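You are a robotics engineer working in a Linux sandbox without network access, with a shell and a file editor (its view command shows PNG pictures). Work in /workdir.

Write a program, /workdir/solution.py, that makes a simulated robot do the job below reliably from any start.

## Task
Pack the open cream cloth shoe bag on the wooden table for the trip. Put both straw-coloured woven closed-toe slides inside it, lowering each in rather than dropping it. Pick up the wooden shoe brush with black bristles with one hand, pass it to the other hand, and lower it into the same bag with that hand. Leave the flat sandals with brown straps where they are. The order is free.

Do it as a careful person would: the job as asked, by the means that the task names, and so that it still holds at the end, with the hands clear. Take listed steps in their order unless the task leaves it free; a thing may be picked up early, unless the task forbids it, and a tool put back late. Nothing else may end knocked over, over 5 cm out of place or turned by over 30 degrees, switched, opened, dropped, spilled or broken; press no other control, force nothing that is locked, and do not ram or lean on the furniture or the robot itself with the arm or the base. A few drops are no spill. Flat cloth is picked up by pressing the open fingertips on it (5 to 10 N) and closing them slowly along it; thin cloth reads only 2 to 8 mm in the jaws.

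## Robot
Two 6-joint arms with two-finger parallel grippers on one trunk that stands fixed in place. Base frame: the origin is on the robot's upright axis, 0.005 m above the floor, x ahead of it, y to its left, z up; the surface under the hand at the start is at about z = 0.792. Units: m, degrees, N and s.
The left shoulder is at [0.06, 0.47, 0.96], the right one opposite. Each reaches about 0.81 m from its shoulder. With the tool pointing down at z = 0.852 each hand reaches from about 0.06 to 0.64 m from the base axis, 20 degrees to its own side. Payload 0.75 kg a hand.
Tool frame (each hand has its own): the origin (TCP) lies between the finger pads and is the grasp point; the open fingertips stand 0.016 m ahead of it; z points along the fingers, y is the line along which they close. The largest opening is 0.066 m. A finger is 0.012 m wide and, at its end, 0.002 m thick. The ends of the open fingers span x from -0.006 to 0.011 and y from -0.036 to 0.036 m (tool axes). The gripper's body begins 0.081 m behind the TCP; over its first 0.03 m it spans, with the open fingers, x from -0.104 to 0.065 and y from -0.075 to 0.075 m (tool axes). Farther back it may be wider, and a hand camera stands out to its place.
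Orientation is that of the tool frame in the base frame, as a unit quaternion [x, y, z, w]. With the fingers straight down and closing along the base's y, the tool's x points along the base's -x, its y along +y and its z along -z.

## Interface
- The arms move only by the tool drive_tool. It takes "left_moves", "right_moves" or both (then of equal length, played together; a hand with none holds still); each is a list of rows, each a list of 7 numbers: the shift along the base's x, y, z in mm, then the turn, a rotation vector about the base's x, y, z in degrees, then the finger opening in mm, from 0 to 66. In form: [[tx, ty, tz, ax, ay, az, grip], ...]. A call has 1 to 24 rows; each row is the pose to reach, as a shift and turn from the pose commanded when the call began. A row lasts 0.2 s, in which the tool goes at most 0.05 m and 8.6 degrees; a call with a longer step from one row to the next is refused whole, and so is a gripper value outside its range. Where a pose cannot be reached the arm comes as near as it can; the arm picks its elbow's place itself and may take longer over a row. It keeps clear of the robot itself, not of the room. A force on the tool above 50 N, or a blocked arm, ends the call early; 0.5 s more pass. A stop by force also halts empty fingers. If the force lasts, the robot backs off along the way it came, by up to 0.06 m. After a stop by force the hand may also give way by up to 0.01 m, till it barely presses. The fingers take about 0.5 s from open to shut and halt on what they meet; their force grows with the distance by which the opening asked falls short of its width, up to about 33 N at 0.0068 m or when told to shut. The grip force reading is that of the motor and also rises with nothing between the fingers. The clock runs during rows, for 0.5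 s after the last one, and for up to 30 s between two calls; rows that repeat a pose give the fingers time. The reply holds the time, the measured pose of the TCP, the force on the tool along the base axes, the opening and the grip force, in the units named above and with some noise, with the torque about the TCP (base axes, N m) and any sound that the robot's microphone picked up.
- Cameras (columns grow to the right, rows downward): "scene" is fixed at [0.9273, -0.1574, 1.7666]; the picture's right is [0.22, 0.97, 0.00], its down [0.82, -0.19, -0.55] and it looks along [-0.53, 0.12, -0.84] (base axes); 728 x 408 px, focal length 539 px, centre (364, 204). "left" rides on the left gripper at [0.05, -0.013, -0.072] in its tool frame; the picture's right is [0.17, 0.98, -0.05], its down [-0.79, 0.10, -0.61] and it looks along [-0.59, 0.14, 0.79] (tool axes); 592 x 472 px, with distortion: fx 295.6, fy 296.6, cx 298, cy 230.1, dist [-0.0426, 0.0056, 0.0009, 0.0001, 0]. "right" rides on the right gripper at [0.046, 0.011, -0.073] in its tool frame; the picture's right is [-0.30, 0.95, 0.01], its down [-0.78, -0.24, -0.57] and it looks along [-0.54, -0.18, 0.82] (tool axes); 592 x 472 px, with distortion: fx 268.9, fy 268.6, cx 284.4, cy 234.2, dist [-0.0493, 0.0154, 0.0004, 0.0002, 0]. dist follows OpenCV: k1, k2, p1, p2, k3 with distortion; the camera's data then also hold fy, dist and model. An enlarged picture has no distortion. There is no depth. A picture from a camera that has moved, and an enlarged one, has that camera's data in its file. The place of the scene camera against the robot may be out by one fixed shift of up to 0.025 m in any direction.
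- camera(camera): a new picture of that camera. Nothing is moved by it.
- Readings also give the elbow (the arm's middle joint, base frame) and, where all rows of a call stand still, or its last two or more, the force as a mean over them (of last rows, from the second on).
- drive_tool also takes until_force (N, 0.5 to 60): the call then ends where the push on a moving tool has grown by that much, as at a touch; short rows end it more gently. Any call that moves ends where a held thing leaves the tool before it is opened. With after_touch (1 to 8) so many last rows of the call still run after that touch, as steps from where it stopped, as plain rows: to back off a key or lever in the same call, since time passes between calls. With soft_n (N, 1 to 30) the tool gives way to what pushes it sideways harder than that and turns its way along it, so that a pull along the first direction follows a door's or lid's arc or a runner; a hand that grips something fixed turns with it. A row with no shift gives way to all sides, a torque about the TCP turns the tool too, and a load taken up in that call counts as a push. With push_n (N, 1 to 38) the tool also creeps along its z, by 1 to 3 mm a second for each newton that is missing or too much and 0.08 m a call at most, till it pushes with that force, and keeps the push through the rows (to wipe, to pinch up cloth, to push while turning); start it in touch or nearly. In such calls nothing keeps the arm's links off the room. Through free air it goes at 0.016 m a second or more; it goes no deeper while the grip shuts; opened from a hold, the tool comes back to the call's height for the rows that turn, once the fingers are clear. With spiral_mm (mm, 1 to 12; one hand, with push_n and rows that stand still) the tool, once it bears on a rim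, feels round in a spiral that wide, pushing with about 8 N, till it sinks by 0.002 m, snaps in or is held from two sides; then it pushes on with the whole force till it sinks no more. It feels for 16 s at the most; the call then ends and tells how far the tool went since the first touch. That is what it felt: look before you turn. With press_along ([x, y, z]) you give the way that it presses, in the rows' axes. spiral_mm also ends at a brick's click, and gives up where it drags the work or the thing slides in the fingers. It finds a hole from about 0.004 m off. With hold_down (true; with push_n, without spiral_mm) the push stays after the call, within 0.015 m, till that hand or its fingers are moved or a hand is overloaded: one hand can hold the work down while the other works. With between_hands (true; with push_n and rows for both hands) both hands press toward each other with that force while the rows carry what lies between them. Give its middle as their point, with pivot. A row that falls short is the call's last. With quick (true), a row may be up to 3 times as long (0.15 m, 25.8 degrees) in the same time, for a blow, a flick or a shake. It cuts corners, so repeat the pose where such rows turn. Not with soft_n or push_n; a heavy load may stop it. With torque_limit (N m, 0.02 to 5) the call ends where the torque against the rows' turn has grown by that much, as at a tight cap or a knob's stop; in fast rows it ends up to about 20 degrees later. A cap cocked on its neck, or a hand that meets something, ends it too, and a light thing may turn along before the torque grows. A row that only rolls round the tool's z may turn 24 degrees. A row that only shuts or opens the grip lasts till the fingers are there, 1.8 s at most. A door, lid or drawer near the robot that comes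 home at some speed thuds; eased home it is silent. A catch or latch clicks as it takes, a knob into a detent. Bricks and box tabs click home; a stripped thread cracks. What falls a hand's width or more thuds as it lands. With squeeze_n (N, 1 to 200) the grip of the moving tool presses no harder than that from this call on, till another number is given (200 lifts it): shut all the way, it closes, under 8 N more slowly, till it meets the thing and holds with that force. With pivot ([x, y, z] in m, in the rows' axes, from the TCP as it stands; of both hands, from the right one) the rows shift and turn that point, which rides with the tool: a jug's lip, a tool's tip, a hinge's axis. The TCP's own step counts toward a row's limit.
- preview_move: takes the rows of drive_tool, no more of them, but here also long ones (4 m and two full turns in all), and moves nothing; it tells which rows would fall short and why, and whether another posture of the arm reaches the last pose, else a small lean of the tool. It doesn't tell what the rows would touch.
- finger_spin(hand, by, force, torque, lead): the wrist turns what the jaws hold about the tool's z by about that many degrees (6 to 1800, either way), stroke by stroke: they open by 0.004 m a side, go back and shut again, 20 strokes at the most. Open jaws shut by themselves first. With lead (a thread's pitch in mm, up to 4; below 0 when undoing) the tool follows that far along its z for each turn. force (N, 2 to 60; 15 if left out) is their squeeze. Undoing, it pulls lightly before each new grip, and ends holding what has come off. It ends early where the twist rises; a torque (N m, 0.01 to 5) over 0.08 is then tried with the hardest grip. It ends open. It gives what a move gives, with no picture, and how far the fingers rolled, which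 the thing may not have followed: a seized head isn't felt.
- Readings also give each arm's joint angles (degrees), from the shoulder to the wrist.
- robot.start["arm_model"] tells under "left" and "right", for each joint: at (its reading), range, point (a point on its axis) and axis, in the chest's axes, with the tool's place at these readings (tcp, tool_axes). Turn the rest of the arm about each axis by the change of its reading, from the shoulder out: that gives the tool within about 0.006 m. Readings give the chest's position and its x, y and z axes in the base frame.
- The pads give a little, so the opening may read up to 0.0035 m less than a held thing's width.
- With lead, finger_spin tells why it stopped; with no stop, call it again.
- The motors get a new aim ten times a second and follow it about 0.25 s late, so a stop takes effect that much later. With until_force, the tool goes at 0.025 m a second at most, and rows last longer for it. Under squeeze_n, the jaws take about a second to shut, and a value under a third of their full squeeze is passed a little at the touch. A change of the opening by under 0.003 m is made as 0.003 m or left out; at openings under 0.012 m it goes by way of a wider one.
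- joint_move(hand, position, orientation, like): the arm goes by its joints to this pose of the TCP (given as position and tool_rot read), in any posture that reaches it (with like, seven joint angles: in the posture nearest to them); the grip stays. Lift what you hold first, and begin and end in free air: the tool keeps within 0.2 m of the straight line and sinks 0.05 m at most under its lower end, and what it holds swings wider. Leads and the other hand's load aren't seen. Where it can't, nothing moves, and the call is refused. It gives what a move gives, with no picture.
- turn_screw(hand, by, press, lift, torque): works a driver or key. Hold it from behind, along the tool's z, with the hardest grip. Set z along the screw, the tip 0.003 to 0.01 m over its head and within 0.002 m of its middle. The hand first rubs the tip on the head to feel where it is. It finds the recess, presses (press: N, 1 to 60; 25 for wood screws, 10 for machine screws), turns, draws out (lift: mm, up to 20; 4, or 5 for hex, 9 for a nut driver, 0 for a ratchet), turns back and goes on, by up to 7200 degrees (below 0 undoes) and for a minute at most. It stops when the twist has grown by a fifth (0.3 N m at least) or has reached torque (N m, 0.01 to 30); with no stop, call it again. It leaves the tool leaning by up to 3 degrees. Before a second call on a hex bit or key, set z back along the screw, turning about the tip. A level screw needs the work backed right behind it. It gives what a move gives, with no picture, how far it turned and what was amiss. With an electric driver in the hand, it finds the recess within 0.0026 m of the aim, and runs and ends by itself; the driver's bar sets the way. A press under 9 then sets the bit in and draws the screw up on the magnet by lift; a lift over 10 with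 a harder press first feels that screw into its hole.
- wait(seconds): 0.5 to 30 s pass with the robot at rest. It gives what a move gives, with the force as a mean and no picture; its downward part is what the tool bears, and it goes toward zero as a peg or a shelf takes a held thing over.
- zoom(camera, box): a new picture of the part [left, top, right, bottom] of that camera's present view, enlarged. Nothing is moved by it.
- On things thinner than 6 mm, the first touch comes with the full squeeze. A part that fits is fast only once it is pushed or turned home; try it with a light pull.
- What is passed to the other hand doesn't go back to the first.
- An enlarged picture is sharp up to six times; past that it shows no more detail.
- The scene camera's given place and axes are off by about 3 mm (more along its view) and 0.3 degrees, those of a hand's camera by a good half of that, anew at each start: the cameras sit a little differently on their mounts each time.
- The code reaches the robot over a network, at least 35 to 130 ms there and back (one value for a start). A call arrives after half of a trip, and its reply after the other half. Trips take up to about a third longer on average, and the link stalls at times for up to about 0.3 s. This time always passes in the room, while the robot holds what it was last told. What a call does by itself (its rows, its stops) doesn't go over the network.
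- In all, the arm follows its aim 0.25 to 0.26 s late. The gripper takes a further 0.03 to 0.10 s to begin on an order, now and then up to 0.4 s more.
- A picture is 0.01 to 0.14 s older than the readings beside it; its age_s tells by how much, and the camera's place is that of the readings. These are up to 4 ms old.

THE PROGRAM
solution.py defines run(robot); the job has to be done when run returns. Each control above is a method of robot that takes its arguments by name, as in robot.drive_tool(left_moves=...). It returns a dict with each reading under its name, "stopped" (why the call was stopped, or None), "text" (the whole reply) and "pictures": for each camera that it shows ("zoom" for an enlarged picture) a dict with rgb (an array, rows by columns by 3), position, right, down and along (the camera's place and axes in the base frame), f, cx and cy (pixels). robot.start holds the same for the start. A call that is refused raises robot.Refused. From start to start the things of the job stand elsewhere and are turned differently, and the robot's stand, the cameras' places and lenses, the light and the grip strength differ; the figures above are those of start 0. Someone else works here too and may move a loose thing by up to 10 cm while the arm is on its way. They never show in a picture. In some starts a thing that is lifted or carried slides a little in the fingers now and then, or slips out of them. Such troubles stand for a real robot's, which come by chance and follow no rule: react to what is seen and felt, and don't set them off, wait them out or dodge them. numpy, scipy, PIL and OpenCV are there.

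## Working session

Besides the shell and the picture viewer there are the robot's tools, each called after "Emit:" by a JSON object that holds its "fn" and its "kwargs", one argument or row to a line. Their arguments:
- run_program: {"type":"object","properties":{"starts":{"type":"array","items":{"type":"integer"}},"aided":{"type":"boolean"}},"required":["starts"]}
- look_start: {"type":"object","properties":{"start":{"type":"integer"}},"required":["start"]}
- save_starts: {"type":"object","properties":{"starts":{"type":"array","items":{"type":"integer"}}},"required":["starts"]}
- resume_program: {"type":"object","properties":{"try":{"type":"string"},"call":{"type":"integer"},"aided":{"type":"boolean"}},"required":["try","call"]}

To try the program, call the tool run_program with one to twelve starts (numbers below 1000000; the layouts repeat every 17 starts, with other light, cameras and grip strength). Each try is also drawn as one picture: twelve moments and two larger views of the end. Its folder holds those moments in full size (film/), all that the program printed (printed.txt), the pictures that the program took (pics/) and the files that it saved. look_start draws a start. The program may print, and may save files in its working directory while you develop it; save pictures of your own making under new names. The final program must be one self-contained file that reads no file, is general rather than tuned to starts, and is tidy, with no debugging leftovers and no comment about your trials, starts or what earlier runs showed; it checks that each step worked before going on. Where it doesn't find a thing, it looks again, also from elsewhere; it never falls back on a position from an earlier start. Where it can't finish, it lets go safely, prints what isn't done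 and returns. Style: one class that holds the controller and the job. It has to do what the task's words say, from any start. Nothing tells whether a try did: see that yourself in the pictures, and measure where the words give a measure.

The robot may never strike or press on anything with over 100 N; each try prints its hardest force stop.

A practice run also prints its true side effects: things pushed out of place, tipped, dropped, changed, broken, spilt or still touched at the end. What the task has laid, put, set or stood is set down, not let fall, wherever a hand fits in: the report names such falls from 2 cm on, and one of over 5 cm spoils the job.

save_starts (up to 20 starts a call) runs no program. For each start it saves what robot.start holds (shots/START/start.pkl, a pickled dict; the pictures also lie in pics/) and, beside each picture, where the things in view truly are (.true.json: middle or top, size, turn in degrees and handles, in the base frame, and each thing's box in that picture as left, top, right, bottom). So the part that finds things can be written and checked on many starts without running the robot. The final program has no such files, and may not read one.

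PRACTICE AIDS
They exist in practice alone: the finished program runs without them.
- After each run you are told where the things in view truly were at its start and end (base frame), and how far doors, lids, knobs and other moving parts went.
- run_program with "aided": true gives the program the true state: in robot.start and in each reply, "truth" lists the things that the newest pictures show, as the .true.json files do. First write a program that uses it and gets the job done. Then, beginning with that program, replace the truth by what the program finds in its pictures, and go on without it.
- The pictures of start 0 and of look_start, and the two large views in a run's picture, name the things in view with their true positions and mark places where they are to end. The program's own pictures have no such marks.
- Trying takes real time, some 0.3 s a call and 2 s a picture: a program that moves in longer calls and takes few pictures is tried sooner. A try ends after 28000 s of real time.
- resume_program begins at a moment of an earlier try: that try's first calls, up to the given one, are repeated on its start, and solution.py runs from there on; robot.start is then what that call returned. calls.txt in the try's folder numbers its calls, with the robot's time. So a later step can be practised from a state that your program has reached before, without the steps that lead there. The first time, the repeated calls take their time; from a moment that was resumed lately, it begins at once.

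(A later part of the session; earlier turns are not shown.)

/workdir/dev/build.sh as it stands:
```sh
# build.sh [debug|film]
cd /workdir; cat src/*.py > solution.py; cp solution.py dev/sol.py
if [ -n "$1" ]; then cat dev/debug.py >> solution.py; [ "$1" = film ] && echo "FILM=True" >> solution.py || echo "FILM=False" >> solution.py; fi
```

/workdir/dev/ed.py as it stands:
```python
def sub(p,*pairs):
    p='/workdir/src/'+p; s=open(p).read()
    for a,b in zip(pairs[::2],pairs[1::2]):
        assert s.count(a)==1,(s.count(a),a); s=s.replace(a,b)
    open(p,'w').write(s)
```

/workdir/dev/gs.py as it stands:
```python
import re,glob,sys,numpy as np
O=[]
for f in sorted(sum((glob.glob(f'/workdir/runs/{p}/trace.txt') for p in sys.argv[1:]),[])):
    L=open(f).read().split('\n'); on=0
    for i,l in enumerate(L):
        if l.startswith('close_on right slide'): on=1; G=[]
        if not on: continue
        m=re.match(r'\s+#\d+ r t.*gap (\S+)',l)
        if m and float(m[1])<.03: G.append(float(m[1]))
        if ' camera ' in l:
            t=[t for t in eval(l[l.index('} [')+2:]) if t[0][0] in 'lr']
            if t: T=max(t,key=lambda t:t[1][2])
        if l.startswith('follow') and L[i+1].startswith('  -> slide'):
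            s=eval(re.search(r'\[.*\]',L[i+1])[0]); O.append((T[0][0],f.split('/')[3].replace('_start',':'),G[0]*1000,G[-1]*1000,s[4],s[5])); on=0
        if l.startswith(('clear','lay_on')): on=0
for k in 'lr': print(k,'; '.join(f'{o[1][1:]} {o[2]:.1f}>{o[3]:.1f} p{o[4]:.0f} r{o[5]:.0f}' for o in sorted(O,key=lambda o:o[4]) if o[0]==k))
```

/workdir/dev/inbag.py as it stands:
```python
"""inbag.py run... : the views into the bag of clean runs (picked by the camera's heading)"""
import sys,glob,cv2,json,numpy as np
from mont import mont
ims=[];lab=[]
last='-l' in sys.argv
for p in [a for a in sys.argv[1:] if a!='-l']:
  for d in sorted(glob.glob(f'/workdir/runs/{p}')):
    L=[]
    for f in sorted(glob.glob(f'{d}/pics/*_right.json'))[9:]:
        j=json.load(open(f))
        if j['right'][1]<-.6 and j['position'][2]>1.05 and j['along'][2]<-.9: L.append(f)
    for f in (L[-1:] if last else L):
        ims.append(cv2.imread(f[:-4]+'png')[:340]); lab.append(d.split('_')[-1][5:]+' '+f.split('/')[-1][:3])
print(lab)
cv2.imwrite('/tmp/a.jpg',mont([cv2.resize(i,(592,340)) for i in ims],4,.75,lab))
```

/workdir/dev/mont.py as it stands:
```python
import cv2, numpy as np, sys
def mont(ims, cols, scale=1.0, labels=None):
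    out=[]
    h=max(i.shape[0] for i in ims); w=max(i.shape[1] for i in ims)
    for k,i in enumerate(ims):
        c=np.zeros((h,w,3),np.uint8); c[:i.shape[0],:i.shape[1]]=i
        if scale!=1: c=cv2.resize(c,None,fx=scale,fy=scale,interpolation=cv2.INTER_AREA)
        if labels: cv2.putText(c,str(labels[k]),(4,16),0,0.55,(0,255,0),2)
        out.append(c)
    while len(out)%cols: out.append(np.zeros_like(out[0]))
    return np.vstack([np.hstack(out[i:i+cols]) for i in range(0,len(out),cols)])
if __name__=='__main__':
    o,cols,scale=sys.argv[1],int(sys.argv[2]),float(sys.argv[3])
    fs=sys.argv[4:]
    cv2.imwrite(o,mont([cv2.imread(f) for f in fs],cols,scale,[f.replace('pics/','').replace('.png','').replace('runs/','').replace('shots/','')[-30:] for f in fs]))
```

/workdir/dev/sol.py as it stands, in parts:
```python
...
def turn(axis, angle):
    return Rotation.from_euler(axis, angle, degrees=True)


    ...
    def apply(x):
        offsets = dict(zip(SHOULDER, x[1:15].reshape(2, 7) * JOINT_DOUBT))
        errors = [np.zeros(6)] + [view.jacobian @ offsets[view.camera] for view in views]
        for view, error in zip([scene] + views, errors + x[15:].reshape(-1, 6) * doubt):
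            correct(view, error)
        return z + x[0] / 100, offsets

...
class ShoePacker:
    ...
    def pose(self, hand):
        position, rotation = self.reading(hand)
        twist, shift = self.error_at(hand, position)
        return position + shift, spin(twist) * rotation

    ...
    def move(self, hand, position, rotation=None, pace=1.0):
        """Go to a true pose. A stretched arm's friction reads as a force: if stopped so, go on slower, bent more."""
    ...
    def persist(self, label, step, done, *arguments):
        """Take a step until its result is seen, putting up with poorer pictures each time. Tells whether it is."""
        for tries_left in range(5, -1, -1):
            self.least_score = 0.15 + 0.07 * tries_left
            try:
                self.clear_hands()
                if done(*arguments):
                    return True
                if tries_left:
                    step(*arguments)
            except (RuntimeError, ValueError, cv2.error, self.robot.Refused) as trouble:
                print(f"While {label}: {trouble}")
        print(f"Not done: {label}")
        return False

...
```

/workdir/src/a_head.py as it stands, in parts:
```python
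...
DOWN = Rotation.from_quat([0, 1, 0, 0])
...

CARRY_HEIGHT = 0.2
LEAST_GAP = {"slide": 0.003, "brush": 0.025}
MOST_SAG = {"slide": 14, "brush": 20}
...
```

Emit:
{"fn": "run_program", "kwargs": {
  "starts": [171,172,173,175,176,179,180,181,183],
  "aided": true
}}

```text
start 171: the program ran to its end; ended at 476 s after 209 calls; force stops 0; side effects: none; picture: runs/051_start171/film.png
truly, at the start (base frame, m): left woven slide middle [0.316, -0.109, 0.77], turned -33.0 degrees; shoe bag middle [0.569, -0.05, 0.771]; right woven slide middle [0.32, 0.059, 0.77], turned 170.0 degrees; shoe brush middle [0.497, 0.3, 0.758], turned -152.0 degrees
truly, at the end (base frame, m): left woven slide middle [0.532, -0.141, 0.77], turned 91.0 degrees; shoe bag middle [0.569, -0.051, 0.771]; right woven slide middle [0.623, -0.141, 0.77], turned 90.0 degrees; shoe brush middle [0.594, -0.222, 0.781], turned -5.0 degrees; left sandal plait middle [0.524, -0.375, 0.751], its own corners [[0.52, -0.431, 0.75], [0.536, -0.43, 0.75], [0.532, -0.375, 0.75], [0.515, -0.376, 0.75]], 77% lying open; right sandal plait middle [0.528, -0.556, 0.751], its own corners [[0.539, -0.5, 0.75], [0.522, -0.499, 0.75], [0.52, -0.554, 0.75], [0.536, -0.555, 0.75]], 75% lying open
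truly, parts that move: wash case lid turns from 0 (shut) to 110 (open) degrees: -0 at the start, -0 to -0 on the way, -0 at the end

start 172: the program ran to its end; ended at 520 s after 229 calls; force stops 0; side effects: none; picture: runs/051_start172/film.png
truly, at the start (base frame, m): left woven slide middle [0.428, -0.164, 0.747], turned -60.0 degrees; shoe bag middle [0.622, -0.063, 0.751]; right woven slide middle [0.335, 0.173, 0.747], turned 57.0 degrees; shoe brush middle [0.534, 0.323, 0.739], turned -7.0 degrees
truly, at the end (base frame, m): left woven slide middle [0.588, -0.154, 0.747], turned 95.0 degrees; shoe bag middle [0.621, -0.065, 0.751]; right woven slide middle [0.673, -0.147, 0.747], turned 94.0 degrees; shoe brush middle [0.651, -0.233, 0.76], turned 178.0 degrees; lid middle [0.644, 0.473, 0.854], turned -127.0 degrees
truly, parts that move: wash case lid turns from 0 (shut) to 110 (open) degrees: -0 at the start, -0 to -0 on the way, -0 at the end
While packing the second slide: the slide is no longer where it was

start 173: the program ran to its end; ended at 632 s after 275 calls; force stops 0; side effects: none; picture: runs/051_start173/film.png
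truly, at the start (base frame, m): left woven slide middle [0.353, -0.303, 0.828], turned -118.0 degrees; shoe bag middle [0.658, -0.066, 0.83]; right woven slide middle [0.415, 0.229, 0.828], turned 101.0 degrees; shoe brush middle [0.693, 0.325, 0.816], turned 43.0 degrees
truly, at the end (base frame, m): left woven slide middle [0.606, -0.164, 0.828], turned 86.0 degrees; shoe bag middle [0.657, -0.067, 0.83]; right woven slide middle [0.699, -0.17, 0.828], turned 85.0 degrees; shoe brush middle [0.667, -0.259, 0.84], turned -5.0 degrees
truly, parts that move: wash case lid turns from 0 (shut) to 110 (open) degrees: -0 at the start, -0 to -0 on the way, -0 at the end

start 175: the program ran to its end; ended at 548 s after 239 calls; force stops 0; side effects: none; picture: runs/051_start175/film.png
truly, at the start (base frame, m): left woven slide middle [0.341, -0.243, 0.844], turned -106.0 degrees; shoe bag middle [0.647, -0.193, 0.85]; right woven slide middle [0.397, 0.11, 0.844], turned 43.0 degrees; shoe brush middle [0.627, 0.229, 0.837], turned -66.0 degrees
truly, at the end (base frame, m): left woven slide middle [0.595, -0.297, 0.845], turned 86.0 degrees; shoe bag middle [0.647, -0.194, 0.85]; right woven slide middle [0.695, -0.301, 0.845], turned 88.0 degrees; shoe brush middle [0.658, -0.396, 0.859], turned 176.0 degrees
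truly, parts that move: wash case lid turns from 0 (shut) to 110 (open) degrees: -0 at the start, -0 to -0 on the way, -0 at the end

start 176: the program ran to its end; ended at 516 s after 224 calls; force stops 0; side effects: none; picture: runs/051_start176/film.png
truly, at the start (base frame, m): left woven slide middle [0.388, -0.498, 0.844], turned 82.0 degrees; shoe bag middle [0.659, -0.367, 0.85]; right woven slide middle [0.319, -0.122, 0.844], turned 81.0 degrees; shoe brush middle [0.533, 0.053, 0.834], turned 166.0 degrees
truly, at the end (base frame, m): left woven slide middle [0.701, -0.467, 0.845], turned 88.0 degrees; shoe bag middle [0.662, -0.366, 0.849]; right woven slide middle [0.606, -0.462, 0.845], turned 84.0 degrees; shoe brush middle [0.667, -0.56, 0.856], turned -6.0 degrees; travel bottle cap middle [0.389, -0.752, 0.922], turned -11.0 degrees
truly, parts that move: wash case lid turns from 0 (shut) to 110 (open) degrees: -0 at the start, -0 to -0 on the way, -0 at the end
While packing the first slide: the slide is no longer where it was

start 179: the program ran to its end; ended at 801 s after 379 calls; force stops 0; side effects: none; picture: runs/051_start179/film.png
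truly, at the start (base frame, m): left woven slide middle [0.449, -0.285, 0.821], turned 5.0 degrees; shoe bag middle [0.695, -0.122, 0.825]; right woven slide middle [0.444, 0.172, 0.821], turned -79.0 degrees; shoe brush middle [0.657, 0.212, 0.809], turned 26.0 degrees
truly, at the end (base frame, m): left woven slide middle [0.66, -0.213, 0.821], turned 100.0 degrees; shoe bag middle [0.692, -0.127, 0.823]; right woven slide middle [0.746, -0.218, 0.821], turned 97.0 degrees; shoe brush middle [0.72, -0.339, 0.827], turned -13.0 degrees
truly, parts that move: wash case lid turns from 0 (shut) to 110 (open) degrees: -0 at the start, -0 to -0 on the way, -0 at the end; parcel scale tare button slides from 0 (shut) to 2 (open) mm: -0 at the start, -0 to -0 on the way, -0 at the end
While packing the second slide: the slide is not in the left hand
While packing the second slide: the slide is not in the left hand
While packing the second slide: the slide is not in the left hand
While packing the second slide: the slide is not in the left hand

start 180: the program ran to its end; ended at 594 s after 271 calls; force stops 0; side effects: none; picture: runs/051_start180/film.png
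truly, at the start (base frame, m): left woven slide middle [0.33, -0.329, 0.763], turned 93.0 degrees; shoe bag middle [0.596, -0.085, 0.768]; right woven slide middle [0.335, 0.225, 0.763], turned -99.0 degrees; shoe brush middle [0.542, 0.28, 0.754], turned 79.0 degrees
truly, at the end (base frame, m): left woven slide middle [0.547, -0.173, 0.763], turned 84.0 degrees; shoe bag middle [0.594, -0.087, 0.768]; right woven slide middle [0.632, -0.185, 0.763], turned 85.0 degrees; shoe brush middle [0.597, -0.258, 0.775], turned -13.0 degrees; box of gauze pads middle [0.329, -0.618, 0.786], turned -177.0 degrees; left sandal plait middle [0.516, -0.403, 0.748], its own corners [[0.507, -0.459, 0.746], [0.523, -0.459, 0.746], [0.524, -0.404, 0.746], [0.508, -0.404, 0.746]], 77% lying open; right sandal plait middle [0.502, -0.584, 0.748], its own corners [[0.518, -0.529, 0.746], [0.502, -0.527, 0.746], [0.494, -0.581, 0.746], [0.51, -0.584, 0.746]], 75% lying open
truly, parts that move: wash case lid turns from 0 (shut) to 110 (open) degrees: -0 at the start, -0 to -0 on the way, -0 at the end; parcel scale tare button slides from 0 (shut) to 2 (open) mm: -0 at the start, -0 to -0 on the way, -0 at the end

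start 181: the program ran to its end; ended at 564 s after 242 calls; force stops 0; side effects: none; picture: runs/051_start181/film.png
truly, at the start (base frame, m): left woven slide middle [0.394, -0.445, 0.838], turned -102.0 degrees; shoe bag middle [0.678, -0.135, 0.843]; right woven slide middle [0.402, -0.045, 0.838], turned 147.0 degrees; shoe brush middle [0.682, 0.268, 0.828], turned 47.0 degrees
truly, at the end (base frame, m): left woven slide middle [0.731, -0.228, 0.838], turned 93.0 degrees; shoe bag middle [0.679, -0.134, 0.843]; right woven slide middle [0.633, -0.236, 0.838], turned 92.0 degrees; shoe brush middle [0.703, -0.32, 0.85], turned 2.0 degrees
truly, parts that move: wash case lid turns from 0 (shut) to 110 (open) degrees: -0 at the start, -0 to -0 on the way, -0 at the end

start 183: the program ran to its end; ended at 485 s after 208 calls; force stops 0; side effects: none; picture: runs/051_start183/film.png
truly, at the start (base frame, m): left woven slide middle [0.286, -0.295, 0.734], turned -94.0 degrees; shoe bag middle [0.532, -0.128, 0.738]; right woven slide middle [0.263, -0.006, 0.734], turned -95.0 degrees; shoe brush middle [0.417, 0.255, 0.726], turned 3.0 degrees; shampoo bottle flip lid middle [0.521, 0.439, 0.892], turned to -0.0 degrees (shut 0.0, open 150.0); lid middle [0.622, 0.353, 0.79], turned -163.0 degrees
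truly, at the end (base frame, m): left woven slide middle [0.489, -0.212, 0.734], turned 87.0 degrees; shoe bag middle [0.531, -0.13, 0.737]; right woven slide middle [0.571, -0.218, 0.734], turned 87.0 degrees; shoe brush middle [0.538, -0.291, 0.747], turned 171.0 degrees; shampoo bottle flip lid middle [0.521, 0.439, 0.892], turned to -0.0 degrees (shut 0.0, open 150.0); shampoo bottle middle [0.522, 0.439, 0.797], turned -170.0 degrees; left sandal plait middle [0.462, -0.437, 0.718], its own corners [[0.454, -0.491, 0.717], [0.47, -0.491, 0.717], [0.47, -0.438, 0.717], [0.454, -0.438, 0.717]], 77% lying open; left sandal inner strap middle [0.523, -0.486, 0.729], its own corners [[0.565, -0.487, 0.727], [0.564, -0.479, 0.727], [0.484, -0.485, 0.716], [0.485, -0.493, 0.716]], 100% lying open; left braided sandal middle [0.501, -0.466, 0.718], turned 0.0 degrees; left sandal outer strap middle [0.525, -0.455, 0.719], its own corners [[0.563, -0.476, 0.727], [0.566, -0.468, 0.727], [0.486, -0.433, 0.716], [0.483, -0.441, 0.716]], 100% lying open; right sandal plait middle [0.453, -0.612, 0.718], its own corners [[0.467, -0.559, 0.717], [0.451, -0.557, 0.717], [0.445, -0.61, 0.717], [0.461, -0.612, 0.717]], 75% lying open; right sandal inner strap middle [0.519, -0.57, 0.729], its own corners [[0.559, -0.582, 0.727], [0.561, -0.574, 0.727], [0.482, -0.559, 0.716], [0.48, -0.567, 0.716]], 100% lying open; right sandal outer strap middle [0.515, -0.602, 0.729], its own corners [[0.56, -0.594, 0.727], [0.557, -0.585, 0.727], [0.474, -0.61, 0.716], [0.476, -0.618, 0.716]], 100% lying open; right braided sandal middle [0.495, -0.587, 0.718], turned -7.0 degrees; lid middle [0.622, 0.353, 0.79], turned -163.0 degrees
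truly, parts that move: shampoo bottle flip lid turns from 0 (shut) to 150 (open) degrees: -0 at the start, -0 to -0 on the way, -0 at the end; wash case lid turns from 0 (shut) to 110 (open) degrees: -0 at the start, -0 to -0 on the way, -0 at the end
```

```bash
cd /workdir/dev && python3 gs.py '051*'; grep -c "^inspect right" ../runs/051*/trace.txt | tr '\n' ' '; python3 tr.py 051_start179 110 310 | cut -c1-200; grep -A7 "^close_on left slide" ../runs/051_start179/trace.txt | grep -v err | cut -c1-150;  grep -A10 "^close_on left slide" ../runs/051_start179/trace.txt | grep -o "gap [0-9.]*" | tr '\n' ' '
```

```text
l 51:180 7.6>7.6 p-0 r3; 51:176 8.2>7.5 p0 r3; 51:175 8.1>7.8 p1 r11; 51:171 7.4>7.4 p2 r10; 51:181 8.5>8.5 p2 r7; 51:172 7.5>7.5 p3 r7; 51:183 7.0>7.0 p4 r5; 51:173 7.8>7.6 p4 r0; 51:179 7.1>7.1 p5 r2
r 51:172 5.1>5.1 p-3 r9; 51:180 5.3>5.3 p-2 r7; 51:179 5.4>5.4 p-1 r3; 51:173 6.2>6.2 p-1 r3; 51:176 6.1>6.1 p-1 r6; 51:181 6.5>6.5 p2 r9; 51:175 5.9>5.9 p2 r7; 51:171 6.1>4.8 p3 r11; 51:183 4.8>4.8 p6 r13
../runs/051_start171/trace.txt:2 ../runs/051_start172/trace.txt:2 ../runs/051_start173/trace.txt:2 ../runs/051_start175/trace.txt:2 ../runs/051_start176/trace.txt:2 ../runs/051_start179/trace.txt:2 ../runs/051_start180/trace.txt:2 ../runs/051_start181/trace.txt:2 ../runs/051_start183/trace.txt:2 -> slide[0.446 0.171 0.791 281 0 0] s1.00 
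bring_within_reach slide[0.446 0.171 0.791 281 0 0] s1.00 . 
pick left 
follow -> slide[0.446 0.173 0.791 281 0 0] s1.00 
follow -> slide[0.445 0.173 0.791 281 0 0] s1.00 
follow -> slide[0.445 0.174 0.791 281 0 0] s1.00 
close_on left 
#126 l t 281.2 [0.4679 0.202 0.9113] F [8.7 -7.4 2.8] gap 0.0 q [40 35 0 68 -17 85 -31] STOP row 7 (left hand): the held thing left the tool; the commanded p 
clear_hands 
slide_packed -1 -> False 
pack_slide -1 
take_slide 1 
search slide 1 
#132 cam l right [0.454 0.18 0.821]-76/0 -> slide[0.457 0.179 0.791 284 0 0] s1.00 
bring_within_reach slide[0.457 0.179 0.791 284 0 0] s1.00 . 
pick left 
follow -> slide[0.457 0.181 0.791 283 0 0] s1.00 
follow -> slide[0.456 0.182 0.791 283 0 0] s1.00 
follow -> slide[0.456 0.182 0.791 284 0 0] s1.00 
close_on left 
#153 l t 332.6 [0.4771 0.2093 0.9107] F [-1.4 0.9 0.0] gap 0.0 q [39 36 0 67 -17 86 -31] STOP row 7 (left hand): the held thing left the tool; the commanded 
clear_hands 
slide_packed -1 -> False 
pack_slide -1 
take_slide 1 
search slide 1 
#159 cam l right [0.464 0.189 0.821]-75/0 -> slide[0.467 0.188 0.791 285 0 0] s0.99 
bring_within_reach slide[0.467 0.188 0.791 285 0 0] s0.99 . 
pick left 
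follow -> slide[0.466 0.19 0.791 285 0 0] s1.00 
follow -> slide[0.466 0.19 0.791 285 0 0] s1.00 
follow -> slide[0.465 0.191 0.791 285 0 0] s0.99 
close_on left 
#180 l t 384.4 [0.4873 0.2176 0.9621] F [7.5 -5.5 3.2] gap 0.0 q [37 35 0 58 -16 95 -33] STOP row 10 (left hand): the held thing left the tool; the commanded 
clear_hands 
slide_packed -1 -> False 
pack_slide -1 
take_slide 1 
search slide 1 
#185 cam l right [0.472 0.226 0.821]-70/0 -> slide[0.474 0.225 0.791 290 0 0] s0.99 
bring_within_reach slide[0.474 0.225 0.791 290 0 0] s0.99 . 
pick left 
follow -> slide[0.474 0.227 0.791 290 0 0] s1.00 
follow -> slide[0.473 0.227 0.791 290 0 0] s1.00 
follow -> slide[0.472 0.227 0.791 290 0 0] s0.95 
close_on left 
#206 l t 433.1 [0.491 0.2563 0.9144] F [5.4 -4.5 1.9] gap 0.0 q [33 34 0 70 -17 85 -29] STOP row 7 (left hand): the held thing left the tool; the commanded p 
clear_hands 
slide_packed -1 -> False 
pack_slide -1 
take_slide 1 
search slide 1 
#211 cam l right [0.481 0.238 0.821]-73/0 -> slide[0.482 0.237 0.791 287 0 0] s0.99 
bring_within_reach slide[0.482 0.237 0.791 287 0 0] s0.99 . 
pick left 
follow -> slide[0.482 0.239 0.791 287 0 0] s1.00 
follow -> slide[0.482 0.24 0.791 287 0 0] s0.99 
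follow -> slide[0.481 0.24 0.791 287 0 0] s0.95 
close_on left 
lay_on_table left 
carry left [0.38  0.    0.931] . . 0.7 -> slide[0.381 0.008 0.927 91 -3 2] s0.95 
carry left [0.38  0.    0.821] . . 0.6 -> slide[0.378 -0.001 0.825 90 0 -0] s0.95 
carry left [0.38  0.    0.796] . . 0.3 -> slide[0.383 0.001 0.799 90 0 -0] s0.95 
carry left [0.38  0.    0.789] . . 0.3 -> slide[0.383 -0.0 0.797 90 1 -1] s0.95 
let_go left 
search slide 1 
#246 cam l right [0.38 0.003 0.821]92/0 -> slide[0.383 0.002 0.791 92 0 0] s0.98 
pick right 
follow -> slide[0.386 0.004 0.791 92 0 0] s1.00 
follow -> slide[0.385 0.004 0.791 92 0 0] s1.00 
follow -> slide[0.385 0.004 0.791 92 0 0] s1.00 
close_on right 
bring_over_bag -1 
carry right [ 0.466 -0.234  0.951] . -> slide[0.464 -0.234 0.953 95 -0 -0] s1.00 
#271 cam l right [0.458 -0.235 0.986]93/7 
inspect right . 
follow -> slide[0.459 -0.231 0.955 94 -1 3] s0.76 
heel_to -1 . 18 0.7 
carry right [ 0.739 -0.27   0.938] . . 0.7 -> slide[0.731 -0.141 1.0 97 -19 -43] s0.76 -> [ 0.004 -0.006 -0.006] 
#275 cam r right [0.708 -0.153 1.02]96/43 
lower_slide -1 
heel_to -1 . 25 
carry right [ 0.739 -0.273  0.84 ] . . 0.4 -> slide[0.731 -0.145 0.918 95 -25 -34] s0.76 -> [ 0.001 -0.001  0.   ] 
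heel_to -1 . 20 
carry right [ 0.746 -0.352  0.818] . . 0.4 -> slide[0.734 -0.215 0.884 95 -21 -29] s0.76 -> [-0.002  0.003  0.001] 
heel_to -1 . 8 0.35 
carry right [ 0.765 -0.357  0.821] . . 0.35 -> slide[0.75 -0.212 0.859 96 -8 -36] s0.76 -> [-0.003  0.004 -0.002] 
heel_to -1 . 0 0.35 
carry right [ 0.769 -0.356  0.788] . . 0.35 -> slide[0.758 -0.213 0.815 95 -0 -39] s0.76 -> [0.    0.001 0.005] 
let_go right 
clear_hands 
slide_packed -1 
#288 cam r left w[0.66 -0.213 0.821]100/0 right [0.746 -0.219 0.821]97/0 
colour_in_bag . . . . 0.9 50 -> 0.1271447 
colour_in_bag . . . . 0.3 70 -> 0.37080997 
clear_hands 
brush_packed -> False 
pack_brush 
take_brush left 
search brush -> brush[0.659 0.211 0.791 26 0 0] s1.00 
bring_within_reach brush[0.659 0.211 0.791 -154 0 0] s1.00 . 
pick left 
follow -> brush[0.662 0.213 0.791 -154 0 0] s1.00 
follow -> brush[0.662 0.214 0.791 -154 0 0] s1.00 
follow -> brush[0.662 0.214 0.791 -154 0 0] s0.99 
close_on left 
close_on left slide[0.445, 0.174, 0.791, 281.116, 0.0, 0.0, 0.286, 0.086, 0.063] s1.00 .
   #122 l t 274.7 [0.4633, 0.2068, 0.8575] F [17.5, -14.6, -2.6] gap 0.0422 q [40, 38, 0, 74, -17, 78, -29]   
   #123 l t 276.1 [0.4653, 0.2114, 0.8409] F [4.3, -4.2, 5.6] gap 0.0422 q [39, 38, 0, 77, -17, 74, -28]   
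   #124 l t 277.4 [0.4658, 0.2024, 0.8301] F [-15.1, 13.3, 2.9] gap 0.0422 q [40, 41, 0, 75, -17, 74, -28]   
   #125 l t 278.8 [0.4675, 0.2028, 0.8306] F [-5.7, 6.1, 4.2] gap 0.0071 q [40, 41, 0, 75, -18, 74, -28]   
--
close_on left slide[0.456, 0.182, 0.791, 283.522, 0.0, 0.0, 0.286, 0.087, 0.063] s1.00 .
   #149 l t 326.2 [0.4713, 0.2154, 0.8584] F [18.2, -16.2, -2.3] gap 0.0415 q [38, 39, 0, 73, -17, 79, -28]   
   #150 l t 327.5 [0.4734, 0.2204, 0.8411] F [3.6, -3.1, 4.9] gap 0.0415 q [38, 39, 0, 76, -17, 74, -27]   
   #151 l t 328.9 [0.4771, 0.2111, 0.8302] F [-16.0, 14.5, 1.7] gap 0.0415 q [38, 42, 0, 73, -17, 74, -27]   
   #152 l t 330.3 [0.477, 0.2115, 0.8311] F [-6.9, 4.9, 4.8] gap 0.0071 q [38, 42, 0, 73, -17, 75, -28]   
--
close_on left slide[0.465, 0.191, 0.791, 284.972, 0.0, 0.0, 0.286, 0.087, 0.064] s0.99 .
   #176 l t 377.2 [0.4815, 0.224, 0.8601] F [14.6, -11.6, -0.2] gap 0.0415 q [37, 39, 0, 72, -17, 79, -28]   
   #177 l t 378.6 [0.4815, 0.2289, 0.8401] F [4.1, -4.6, 5.5] gap 0.0415 q [36, 40, 0, 75, -17, 75, -28]   
   #178 l t 379.9 [0.4855, 0.221, 0.8288] F [-17.0, 13.3, 3.2] gap 0.0415 q [37, 42, 0, 73, -17, 75, -28]   
   #179 l t 381.3 [0.485, 0.2201, 0.8303] F [-3.1, 1.4, 7.7] gap 0.0071 q [37, 42, 0, 72, -17, 75, -28]   
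--
close_on left slide[0.472, 0.227, 0.791, 290.202, 0.0, 0.0, 0.286, 0.087, 0.063] s0.95 .
   #202 l t 426.5 [0.4853, 0.263, 0.8606] F [4.8, -3.9, 6.0] gap 0.0415 q [33, 36, 0, 77, -17, 77, -27]   
   #203 l t 427.9 [0.486, 0.2658, 0.8376] F [4.7, -4.1, 5.6] gap 0.0415 q [32, 38, 0, 78, -17, 74, -26]   
   #204 l t 429.2 [0.489, 0.2577, 0.8292] F [-16.8, 12.0, 2.3] gap 0.0415 q [33, 40, 0, 77, -17, 73, -26]   
   #205 l t 430.6 [0.4893, 0.2567, 0.8305] F [-20.5, 12.7, 4.4] gap 0.0071 q [33, 40, 0, 77, -17, 73, -26]   
--
close_on left slide[0.481, 0.24, 0.791, 286.75, 0.0, 0.0, 0.286, 0.088, 0.063] s0.95 .
   #228 l t 475.9 [0.4958, 0.2735, 0.859] F [5.9, -4.4, 4.9] gap 0.0415 q [31, 36, 0, 77, -17, 75, -31]   
   #229 l t 477.3 [0.497, 0.2786, 0.8387] F [-1.2, -0.4, 4.7] gap 0.0415 q [31, 38, 0, 78, -18, 73, -31]   
   #230 l t 478.6 [0.5001, 0.2691, 0.8299] F [-16.1, 11.5, 1.6] gap 0.0415 q [31, 40, 0, 77, -18, 72, -30]   
   #231 l t 480.2 [0.5013, 0.2673, 0.8309] F [-11.9, 6.0, 5.2] gap 0.0071 q [32, 39, 0, 77, -18, 71, -30]   
gap 0.0422 gap 0.0422 gap 0.0422 gap 0.0071 gap 0.0 gap 0.0415 gap 0.0415 gap 0.0415 gap 0.0071 gap 0.0 gap 0.0415 gap 0.0415 gap 0.0415 gap 0.0071 gap 0.0 gap 0.0415 gap 0.0415 gap 0.0415 gap 0.0071 gap 0.0 gap 0.0415 gap 0.0415 gap 0.0415 gap 0.0071 gap 0.0071 
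```

```bash
cd /workdir/dev && grep -H "^   #.*held thing left" ../runs/0[2-5]*/trace.txt | sed 's/..\/runs\///; s/\/trace.txt//' | cut -c1-70; cat > x4.py <<'E'
def body(self):
    self.opening['left']=0; p,R=self.pose('left'); print(self.now['left_grasp_force'],self.now['left_finger_gap'])
    q=p+[-.1,-.2,.1]; self.move('right',q+[0,0,.1],turn('ZY',[60,-60])*DOWN); self.move('right',q,turn('ZY',[60,-75])*DOWN)
    for k in range(7):
        self.robot.camera(camera='left'); o=self.robot.camera(camera='right'); t=self.robot.T['right woven slide']
        P=self.pose('left')[0]; print(k,P.round(3),t['centre'],t['yaw'],t['tilt'],t['foot_top_z'],t['size'],self.now['left_finger_gap'],self.now['left_grasp_force'],(turn('z',-t['yaw']).apply(P-t['centre'])/t['size']).round(2))
        try: self.move('left',p+[0,0,.025*(k+1)],R,pace=.6)
        except RuntimeError as e: print(e)
E
python3 exp.py 051_start179 x4.py
```

```text
021_start10:   #82 r t 200.9 [0.3615, -0.3465, 0.8482] F [4.0, 2.6, 2.
021_start10:   #257 l t 561.3 [0.5487, 0.281, 0.8781] F [9.6, -4.4, 2.
021_start15:   #143 r t 327.0 [0.3876, 0.0169, 0.8811] F [0.2, 0.5, 0.
026_start106:   #223 l t 471.8 [0.3416, 0.0412, 0.9077] F [1.9, -0.5, 
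026_start11:   #113 r t 256.6 [0.4144, -0.0821, 0.9155] F [-1.2, -2.5,
026_start2:   #242 l t 521.8 [0.4924, 0.3189, 0.9216] F [3.6, -1.3, 3.
026_start7:   #303 l t 635.2 [0.4443, 0.3988, 0.8709] F [-1.3, -1.5, -
028_start7:   #175 r t 372.8 [0.3148, -0.0155, 0.8814] F [1.5, 0.1, 0.
028_start7:   #258 l t 526.2 [0.4408, 0.3986, 0.8149] F [-2.7, -1.9, 1
028_start7:   #286 l t 575.5 [0.4439, 0.4013, 0.8802] F [-2.4, -2.0, -
031_start213:   #315 l t 704.5 [0.3739, 0.0394, 0.918] F [-0.5, 0.9, 0
033_start140:   #298 l t 606.3 [0.3305, 0.0471, 0.913] F [-4.7, 5.0, -
033_start145:   #256 l t 541.4 [0.3606, 0.0538, 0.927] F [-1.5, 1.6, -
034_start143:   #99 r t 233.5 [0.3353, -0.124, 0.8411] F [-7.2, -4.8, 
034_start150:   #224 l t 475.2 [0.6004, 0.205, 0.9404] F [6.5, -4.3, 1
040_start309:   #169 r t 371.0 [0.3812, -0.0217, 0.9355] F [-2.6, -2.1
044_start310:   #149 r t 409.6 [0.3886, -0.2124, 0.8639] F [-2.3, -1.0
045_start310:   #207 r t 480.4 [0.318, -0.1934, 0.8935] F [-1.1, -0.5,
046_start310:   #158 r t 437.9 [0.3319, -0.1947, 0.9212] F [0.2, 0.6, 
051_start179:   #126 l t 281.2 [0.4679, 0.202, 0.9113] F [8.7, -7.4, 2
051_start179:   #153 l t 332.6 [0.4771, 0.2093, 0.9107] F [-1.4, 0.9, 
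051_start179:   #180 l t 384.4 [0.4873, 0.2176, 0.9621] F [7.5, -5.5, 
051_start179:   #206 l t 433.1 [0.491, 0.2563, 0.9144] F [5.4, -4.5, 1
```

Emit:
{"fn": "resume_program", "kwargs": {
  "try": "051_start179",
  "call": 125,
  "aided": true
}}

```text
start 179: the program ran to its end; ended at 297 s after 23 calls; force stops 0; side effects: slide r lies mostly off the cloth; shoe brush lies mostly off the cloth; picture: runs/052_start179/film.png
truly, at the start (base frame, m): left woven slide middle [0.449, -0.285, 0.821], turned 5.0 degrees; shoe bag middle [0.695, -0.122, 0.825]; right woven slide middle [0.444, 0.172, 0.821], turned -79.0 degrees; shoe brush middle [0.657, 0.212, 0.809], turned 26.0 degrees
truly, at the end (base frame, m): left woven slide middle [0.66, -0.213, 0.821], turned 101.0 degrees; shoe bag middle [0.692, -0.125, 0.823]; right woven slide middle [0.453, 0.179, 0.821], turned -77.0 degrees; shoe brush middle [0.657, 0.212, 0.809], turned 26.0 degrees; trinket box lid middle [0.71, 0.463, 0.871], turned -100.0 degrees; trinket box middle [0.71, 0.463, 0.823], turned -100.0 degrees
truly, parts that move: wash case lid turns from 0 (shut) to 110 (open) degrees: -0 at the start, -0 to -0 on the way, -0 at the end
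31.1 0.0071
0 [0.47  0.2   0.827] [0.443, 0.171, 0.821] -78.0 0 [0.789, 0.852] [0.287, 0.086, 0.062] 0.0071 31.1 [-0.08  0.37  0.1 ]
1 [0.469 0.198 0.842] [0.447, 0.171, 0.824] -76.0 5 [0.788, 0.859] [0.287, 0.086, 0.062] 0.0099 0.1 [-0.07  0.32  0.29]
the left arm stopped in row 4 (left hand): the held thing left the tool; the commanded pose is now the measured one
2 [0.472 0.2   0.879] [0.453, 0.179, 0.821] -77.0 0 [0.789, 0.852] [0.287, 0.086, 0.062] 0.0 21.7 [-0.06  0.27  0.94]
3 [0.47  0.198 0.898] [0.453, 0.179, 0.821] -77.0 0 [0.789, 0.852] [0.287, 0.086, 0.062] 0.0 21.3 [-0.05  0.24  1.25]
4 [0.472 0.201 0.927] [0.453, 0.179, 0.821] -77.0 0 [0.789, 0.852] [0.287, 0.086, 0.062] 0.0 21.7 [-0.06  0.27  1.71]
5 [0.47  0.197 0.952] [0.453, 0.179, 0.821] -77.0 0 [0.789, 0.852] [0.287, 0.086, 0.062] 0.0 21.5 [-0.05  0.24  2.11]
6 [0.472 0.201 0.979] [0.453, 0.179, 0.821] -77.0 0 [0.789, 0.852] [0.287, 0.086, 0.062] 0.0 21.3 [-0.06  0.27  2.55]
```

```bash
cd /workdir/dev && python3 - <<'E'
from ed import sub
sub('d_job.py','''        for tries_left in range(5, -1, -1):
            self.least_score = 0.15 + 0.07 * tries_left
''','''        for tries_left in range(ATTEMPTS, -1, -1):
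            self.least_score = 0.15 + 0.35 * tries_left / ATTEMPTS
''')
sub('a_head.py','''CARRY_HEIGHT = 0.2
''','''ATTEMPTS = 9
CARRY_HEIGHT = 0.2
''')
E
sh build.sh; python3 -c "import sol"; awk 'length>120' sol.py; grep -n TEMP sol.py; rm -rf src_v6a; cp -r ../src src_v6; cp ../solution.py solution_v6_clean.py; wc -l ../solution.py; cat ends.py
```

```text
36:ATTEMPTS = 9
1038:        for tries_left in range(ATTEMPTS, -1, -1):
1039:            self.least_score = 0.15 + 0.35 * tries_left / ATTEMPTS
1063 ../solution.py
import sys,glob,cv2
from mont import mont
ims=[];lab=[]
for d in sorted(glob.glob(f'/workdir/runs/{sys.argv[1]}_*')):
    for c in('right','scene'):
        f=sorted(glob.glob(f'{d}/pics/*_{c}.png'))[-1]; im=cv2.imread(f); ims.append(cv2.resize(im[:340] if c=='right' else im,(592,340))); lab.append(d.split('_')[-1])
cv2.imwrite('/tmp/a.jpg',mont(ims,4 if len(ims)>6 else 2,.8 if len(ims)>6 else 1.2,lab))
```

Emit:
{"fn": "run_program", "kwargs": {
  "starts": [400,401,402,403,404,405,406,407,408]
}}

```text
start 400: the program ran to its end; ended at 604 s after 273 calls; force stops 0; side effects: none; picture: runs/053_start400/film.png
truly, at the start (base frame, m): left woven slide middle [0.45, -0.285, 0.821], turned 5.0 degrees; shoe bag middle [0.695, -0.122, 0.825]; right woven slide middle [0.444, 0.172, 0.821], turned -79.0 degrees; shoe brush middle [0.657, 0.212, 0.809], turned 26.0 degrees
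truly, at the end (base frame, m): left woven slide middle [0.66, -0.219, 0.821], turned 95.0 degrees; shoe bag middle [0.695, -0.123, 0.824]; right woven slide middle [0.758, -0.21, 0.821], turned 95.0 degrees; shoe brush middle [0.719, -0.31, 0.831], turned 2.0 degrees
truly, parts that move: wash case lid turns from 0 (shut) to 110 (open) degrees: -0 at the start, -0 to -0 on the way, -0 at the end

start 401: the program ran to its end; ended at 635 s after 294 calls; force stops 0; side effects: none; picture: runs/053_start401/film.png
truly, at the start (base frame, m): left woven slide middle [0.33, -0.329, 0.763], turned 93.0 degrees; shoe bag middle [0.596, -0.085, 0.768]; right woven slide middle [0.335, 0.225, 0.763], turned -99.0 degrees; shoe brush middle [0.542, 0.28, 0.754], turned 79.0 degrees; face water bottle cap middle [0.665, 0.415, 0.896], turned 34.0 degrees; face water bottle middle [0.665, 0.415, 0.817], turned 34.0 degrees; left sandal plait middle [0.516, -0.403, 0.748], its own corners [[0.507, -0.459, 0.746], [0.523, -0.459, 0.746], [0.524, -0.404, 0.746], [0.508, -0.404, 0.746]], 77% lying open
truly, at the end (base frame, m): left woven slide middle [0.557, -0.177, 0.763], turned 88.0 degrees; shoe bag middle [0.592, -0.086, 0.768]; right woven slide middle [0.637, -0.184, 0.769], turned 82.0 degrees; shoe brush middle [0.597, -0.256, 0.777], turned -20.0 degrees; box of gauze pads middle [0.329, -0.618, 0.786], turned -177.0 degrees; left sandal plait middle [0.516, -0.403, 0.748], its own corners [[0.507, -0.459, 0.746], [0.523, -0.459, 0.746], [0.524, -0.404, 0.746], [0.508, -0.404, 0.746]], 77% lying open; right sandal plait middle [0.502, -0.584, 0.748], its own corners [[0.518, -0.529, 0.746], [0.502, -0.527, 0.746], [0.494, -0.581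, 0.746], [0.51, -0.584, 0.746]], 75% lying open; left sandal inner strap middle [0.578, -0.455, 0.759], its own corners [[0.621, -0.458, 0.757], [0.621, -0.449, 0.757], [0.538, -0.453, 0.745], [0.538, -0.462, 0.745]], 100% lying open
truly, parts that move: wash case lid turns from 0 (shut) to 110 (open) degrees: -0 at the start, -0 to -0 on the way, -0 at the end; parcel scale tare button slides from 0 (shut) to 2 (open) mm: -0 at the start, -0 to -0 on the way, -0 at the end
While packing the first slide: the slide is no longer where it was

start 402: the program ran to its end; ended at 630 s after 280 calls; force stops 0; side effects: none; picture: runs/053_start402/film.png
truly, at the start (base frame, m): left woven slide middle [0.394, -0.445, 0.838], turned -102.0 degrees; shoe bag middle [0.678, -0.135, 0.843]; right woven slide middle [0.402, -0.045, 0.838], turned 147.0 degrees; shoe brush middle [0.682, 0.268, 0.828], turned 47.0 degrees
truly, at the end (base frame, m): left woven slide middle [0.632, -0.23, 0.838], turned 92.0 degrees; shoe bag middle [0.678, -0.139, 0.843]; right woven slide middle [0.737, -0.224, 0.838], turned 96.0 degrees; shoe brush middle [0.709, -0.312, 0.85], turned 1.0 degrees
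truly, parts that move: wash case lid turns from 0 (shut) to 110 (open) degrees: -0 at the start, -0 to -0 on the way, -0 at the end
While packing the brush: the brush is not in the left hand

start 403: the program ran to its end; ended at 545 s after 241 calls; force stops 0; side effects: none; picture: runs/053_start403/film.png
truly, at the start (base frame, m): left woven slide middle [0.378, -0.248, 0.832], turned 84.0 degrees; shoe bag middle [0.637, -0.119, 0.834]; right woven slide middle [0.337, 0.09, 0.832], turned 140.0 degrees; shoe brush middle [0.549, 0.322, 0.821], turned 89.0 degrees
truly, at the end (base frame, m): left woven slide middle [0.592, -0.217, 0.832], turned 91.0 degrees; shoe bag middle [0.637, -0.12, 0.834]; right woven slide middle [0.687, -0.213, 0.832], turned 93.0 degrees; shoe brush middle [0.667, -0.309, 0.845], turned 2.0 degrees
truly, parts that move: wash case lid turns from 0 (shut) to 110 (open) degrees: -0 at the start, -0 to -0 on the way, -0 at the end

start 404: the program ran to its end; ended at 475 s after 208 calls; force stops 0; side effects: none; picture: runs/053_start404/film.png
truly, at the start (base frame, m): left woven slide middle [0.286, -0.295, 0.734], turned -94.0 degrees; shoe bag middle [0.532, -0.128, 0.738]; right woven slide middle [0.263, -0.006, 0.734], turned -95.0 degrees; shoe brush middle [0.417, 0.255, 0.726], turned 3.0 degrees; left sandal plait middle [0.462, -0.437, 0.718], its own corners [[0.454, -0.491, 0.717], [0.47, -0.491, 0.717], [0.47, -0.438, 0.717], [0.454, -0.438, 0.717]], 77% lying open; shampoo bottle flip lid middle [0.521, 0.439, 0.892], turned to -0.0 degrees (shut 0.0, open 150.0); left sandal outer strap middle [0.525, -0.455, 0.719], its own corners [[0.563, -0.476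, 0.727], [0.566, -0.468, 0.727], [0.486, -0.433, 0.716], [0.483, -0.441, 0.716]], 100% lying open; left braided sandal middle [0.501, -0.466, 0.718], turned 0.0 degrees; left sandal inner strap middle [0.523, -0.486, 0.729], its own corners [[0.565, -0.487, 0.727], [0.564, -0.479, 0.727], [0.484, -0.485, 0.716], [0.485, -0.493, 0.716]], 100% lying open; wash case lid middle [0.734, -0.228, 0.793], turned to -0.0 degrees (shut 0.0, open 110.0); lid middle [0.622, 0.353, 0.79], turned -163.0 degrees
truly, at the end (base frame, m): left woven slide middle [0.489, -0.209, 0.734], turned 87.0 degrees; shoe bag middle [0.531, -0.131, 0.738]; right woven slide middle [0.575, -0.215, 0.734], turned 87.0 degrees; shoe brush middle [0.541, -0.288, 0.747], turned 173.0 degrees; shampoo bottle flip lid middle [0.521, 0.439, 0.892], turned to -0.0 degrees (shut 0.0, open 150.0); shampoo bottle middle [0.522, 0.439, 0.797], turned -170.0 degrees; left sandal plait middle [0.462, -0.437, 0.718], its own corners [[0.454, -0.491, 0.717], [0.47, -0.491, 0.717], [0.47, -0.438, 0.717], [0.454, -0.438, 0.717]], 77% lying open; left sandal inner strap middle [0.523, -0.486, 0.729], its own corners [[0.565, -0.487, 0.727], [0.564, -0.479, 0.727], [0.484, -0.485, 0.716], [0.485, -0.493, 0.716]], 100% lying open; left braided sandal middle [0.501, -0.466, 0.718], turned 0.0 degrees; left sandal outer strap middle [0.525, -0.455, 0.719], its own corners [[0.563, -0.476, 0.727], [0.566, -0.468, 0.727], [0.486, -0.433, 0.716], [0.483, -0.441, 0.716]], 100% lying open; right sandal plait middle [0.453, -0.612, 0.718], its own corners [[0.467, -0.559, 0.717], [0.451, -0.557, 0.717], [0.445, -0.61, 0.717], [0.461, -0.612, 0.717]], 75% lying open; right sandal inner strap middle [0.519, -0.57, 0.729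], its own corners [[0.559, -0.582, 0.727], [0.561, -0.574, 0.727], [0.482, -0.559, 0.716], [0.48, -0.567, 0.716]], 100% lying open; right braided sandal middle [0.495, -0.587, 0.718], turned -7.0 degrees; lid middle [0.622, 0.353, 0.79], turned -163.0 degrees
truly, parts that move: shampoo bottle flip lid turns from 0 (shut) to 150 (open) degrees: -0 at the start, -0 to -0 on the way, -0 at the end; wash case lid turns from 0 (shut) to 110 (open) degrees: -0 at the start, -0 to -0 on the way, -0 at the end

start 405: the program ran to its end; ended at 544 s after 239 calls; force stops 0; side effects: none; picture: runs/053_start405/film.png
truly, at the start (base frame, m): left woven slide middle [0.373, -0.353, 0.83], turned 99.0 degrees; shoe bag middle [0.676, -0.125, 0.835]; right woven slide middle [0.297, 0.167, 0.83], turned -79.0 degrees; shoe brush middle [0.643, 0.212, 0.821], turned 3.0 degrees
truly, at the end (base frame, m): left woven slide middle [0.637, -0.227, 0.83], turned 93.0 degrees; shoe bag middle [0.68, -0.13, 0.832]; right woven slide middle [0.735, -0.22, 0.83], turned 93.0 degrees; shoe brush middle [0.711, -0.314, 0.843], turned -180.0 degrees
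truly, parts that move: wash case lid turns from 0 (shut) to 110 (open) degrees: -0 at the start, -0 to -0 on the way, -0 at the end

start 406: the program ran to its end; ended at 658 s after 294 calls; force stops 0; side effects: none; picture: runs/053_start406/film.png
truly, at the start (base frame, m): left woven slide middle [0.356, -0.273, 0.798], turned -94.0 degrees; shoe bag middle [0.725, -0.132, 0.8]; right woven slide middle [0.459, 0.03, 0.798], turned -127.0 degrees; shoe brush middle [0.647, 0.286, 0.785], turned 146.0 degrees
truly, at the end (base frame, m): left woven slide middle [0.67, -0.223, 0.799], turned 82.0 degrees; shoe bag middle [0.723, -0.132, 0.8]; right woven slide middle [0.762, -0.233, 0.799], turned 87.0 degrees; shoe brush middle [0.723, -0.317, 0.808], turned -8.0 degrees
truly, parts that move: wash case lid turns from 0 (shut) to 110 (open) degrees: -0 at the start, -0 to -0 on the way, -0 at the end; parcel scale tare button slides from 0 (shut) to 2 (open) mm: -0 at the start, -0 to -0 on the way, -0 at the end
While packing the second slide: the right hand does not get to the slide
While packing the second slide: the right hand does not get to the slide

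start 407: the program ran to its end; ended at 524 s after 236 calls; force stops 0; side effects: none; picture: runs/053_start407/film.png
truly, at the start (base frame, m): left woven slide middle [0.453, -0.184, 0.833], turned 93.0 degrees; shoe bag middle [0.709, -0.13, 0.836]; right woven slide middle [0.333, -0.043, 0.833], turned 84.0 degrees; shoe brush middle [0.592, 0.24, 0.822], turned 67.0 degrees
truly, at the end (base frame, m): left woven slide middle [0.774, -0.226, 0.834], turned 98.0 degrees; shoe bag middle [0.708, -0.13, 0.836]; right woven slide middle [0.674, -0.227, 0.834], turned 93.0 degrees; shoe brush middle [0.743, -0.316, 0.847], turned -8.0 degrees; trinket box lid middle [0.573, 0.454, 0.883], turned 4.0 degrees
truly, parts that move: wash case lid turns from 0 (shut) to 110 (open) degrees: -0 at the start, -0 to -0 on the way, -0 at the end

start 408: the program ran to its end; ended at 681 s after 294 calls; force stops 0; side effects: none; picture: runs/053_start408/film.png
truly, at the start (base frame, m): left woven slide middle [0.367, -0.362, 0.822], turned -48.0 degrees; shoe bag middle [0.671, -0.094, 0.827]; right woven slide middle [0.407, 0.032, 0.822], turned 152.0 degrees; shoe brush middle [0.558, 0.292, 0.813], turned 75.0 degrees
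truly, at the end (base frame, m): left woven slide middle [0.614, -0.182, 0.822], turned 89.0 degrees; shoe bag middle [0.667, -0.094, 0.827]; right woven slide middle [0.713, -0.191, 0.822], turned 92.0 degrees; shoe brush middle [0.684, -0.28, 0.835], turned -9.0 degrees
truly, parts that move: wash case lid turns from 0 (shut) to 110 (open) degrees: -0 at the start, -0 to -0 on the way, -0 at the end
While packing the first slide: the slide is no longer where it was
```

```bash
cd /workdir/dev && python3 inbag.py '053_*' -l; sh build.sh debug
```

```text
['400 307', '401 330', '402 316', '403 274', '404 240', '405 271', '406 330', '407 268', '408 330']
```

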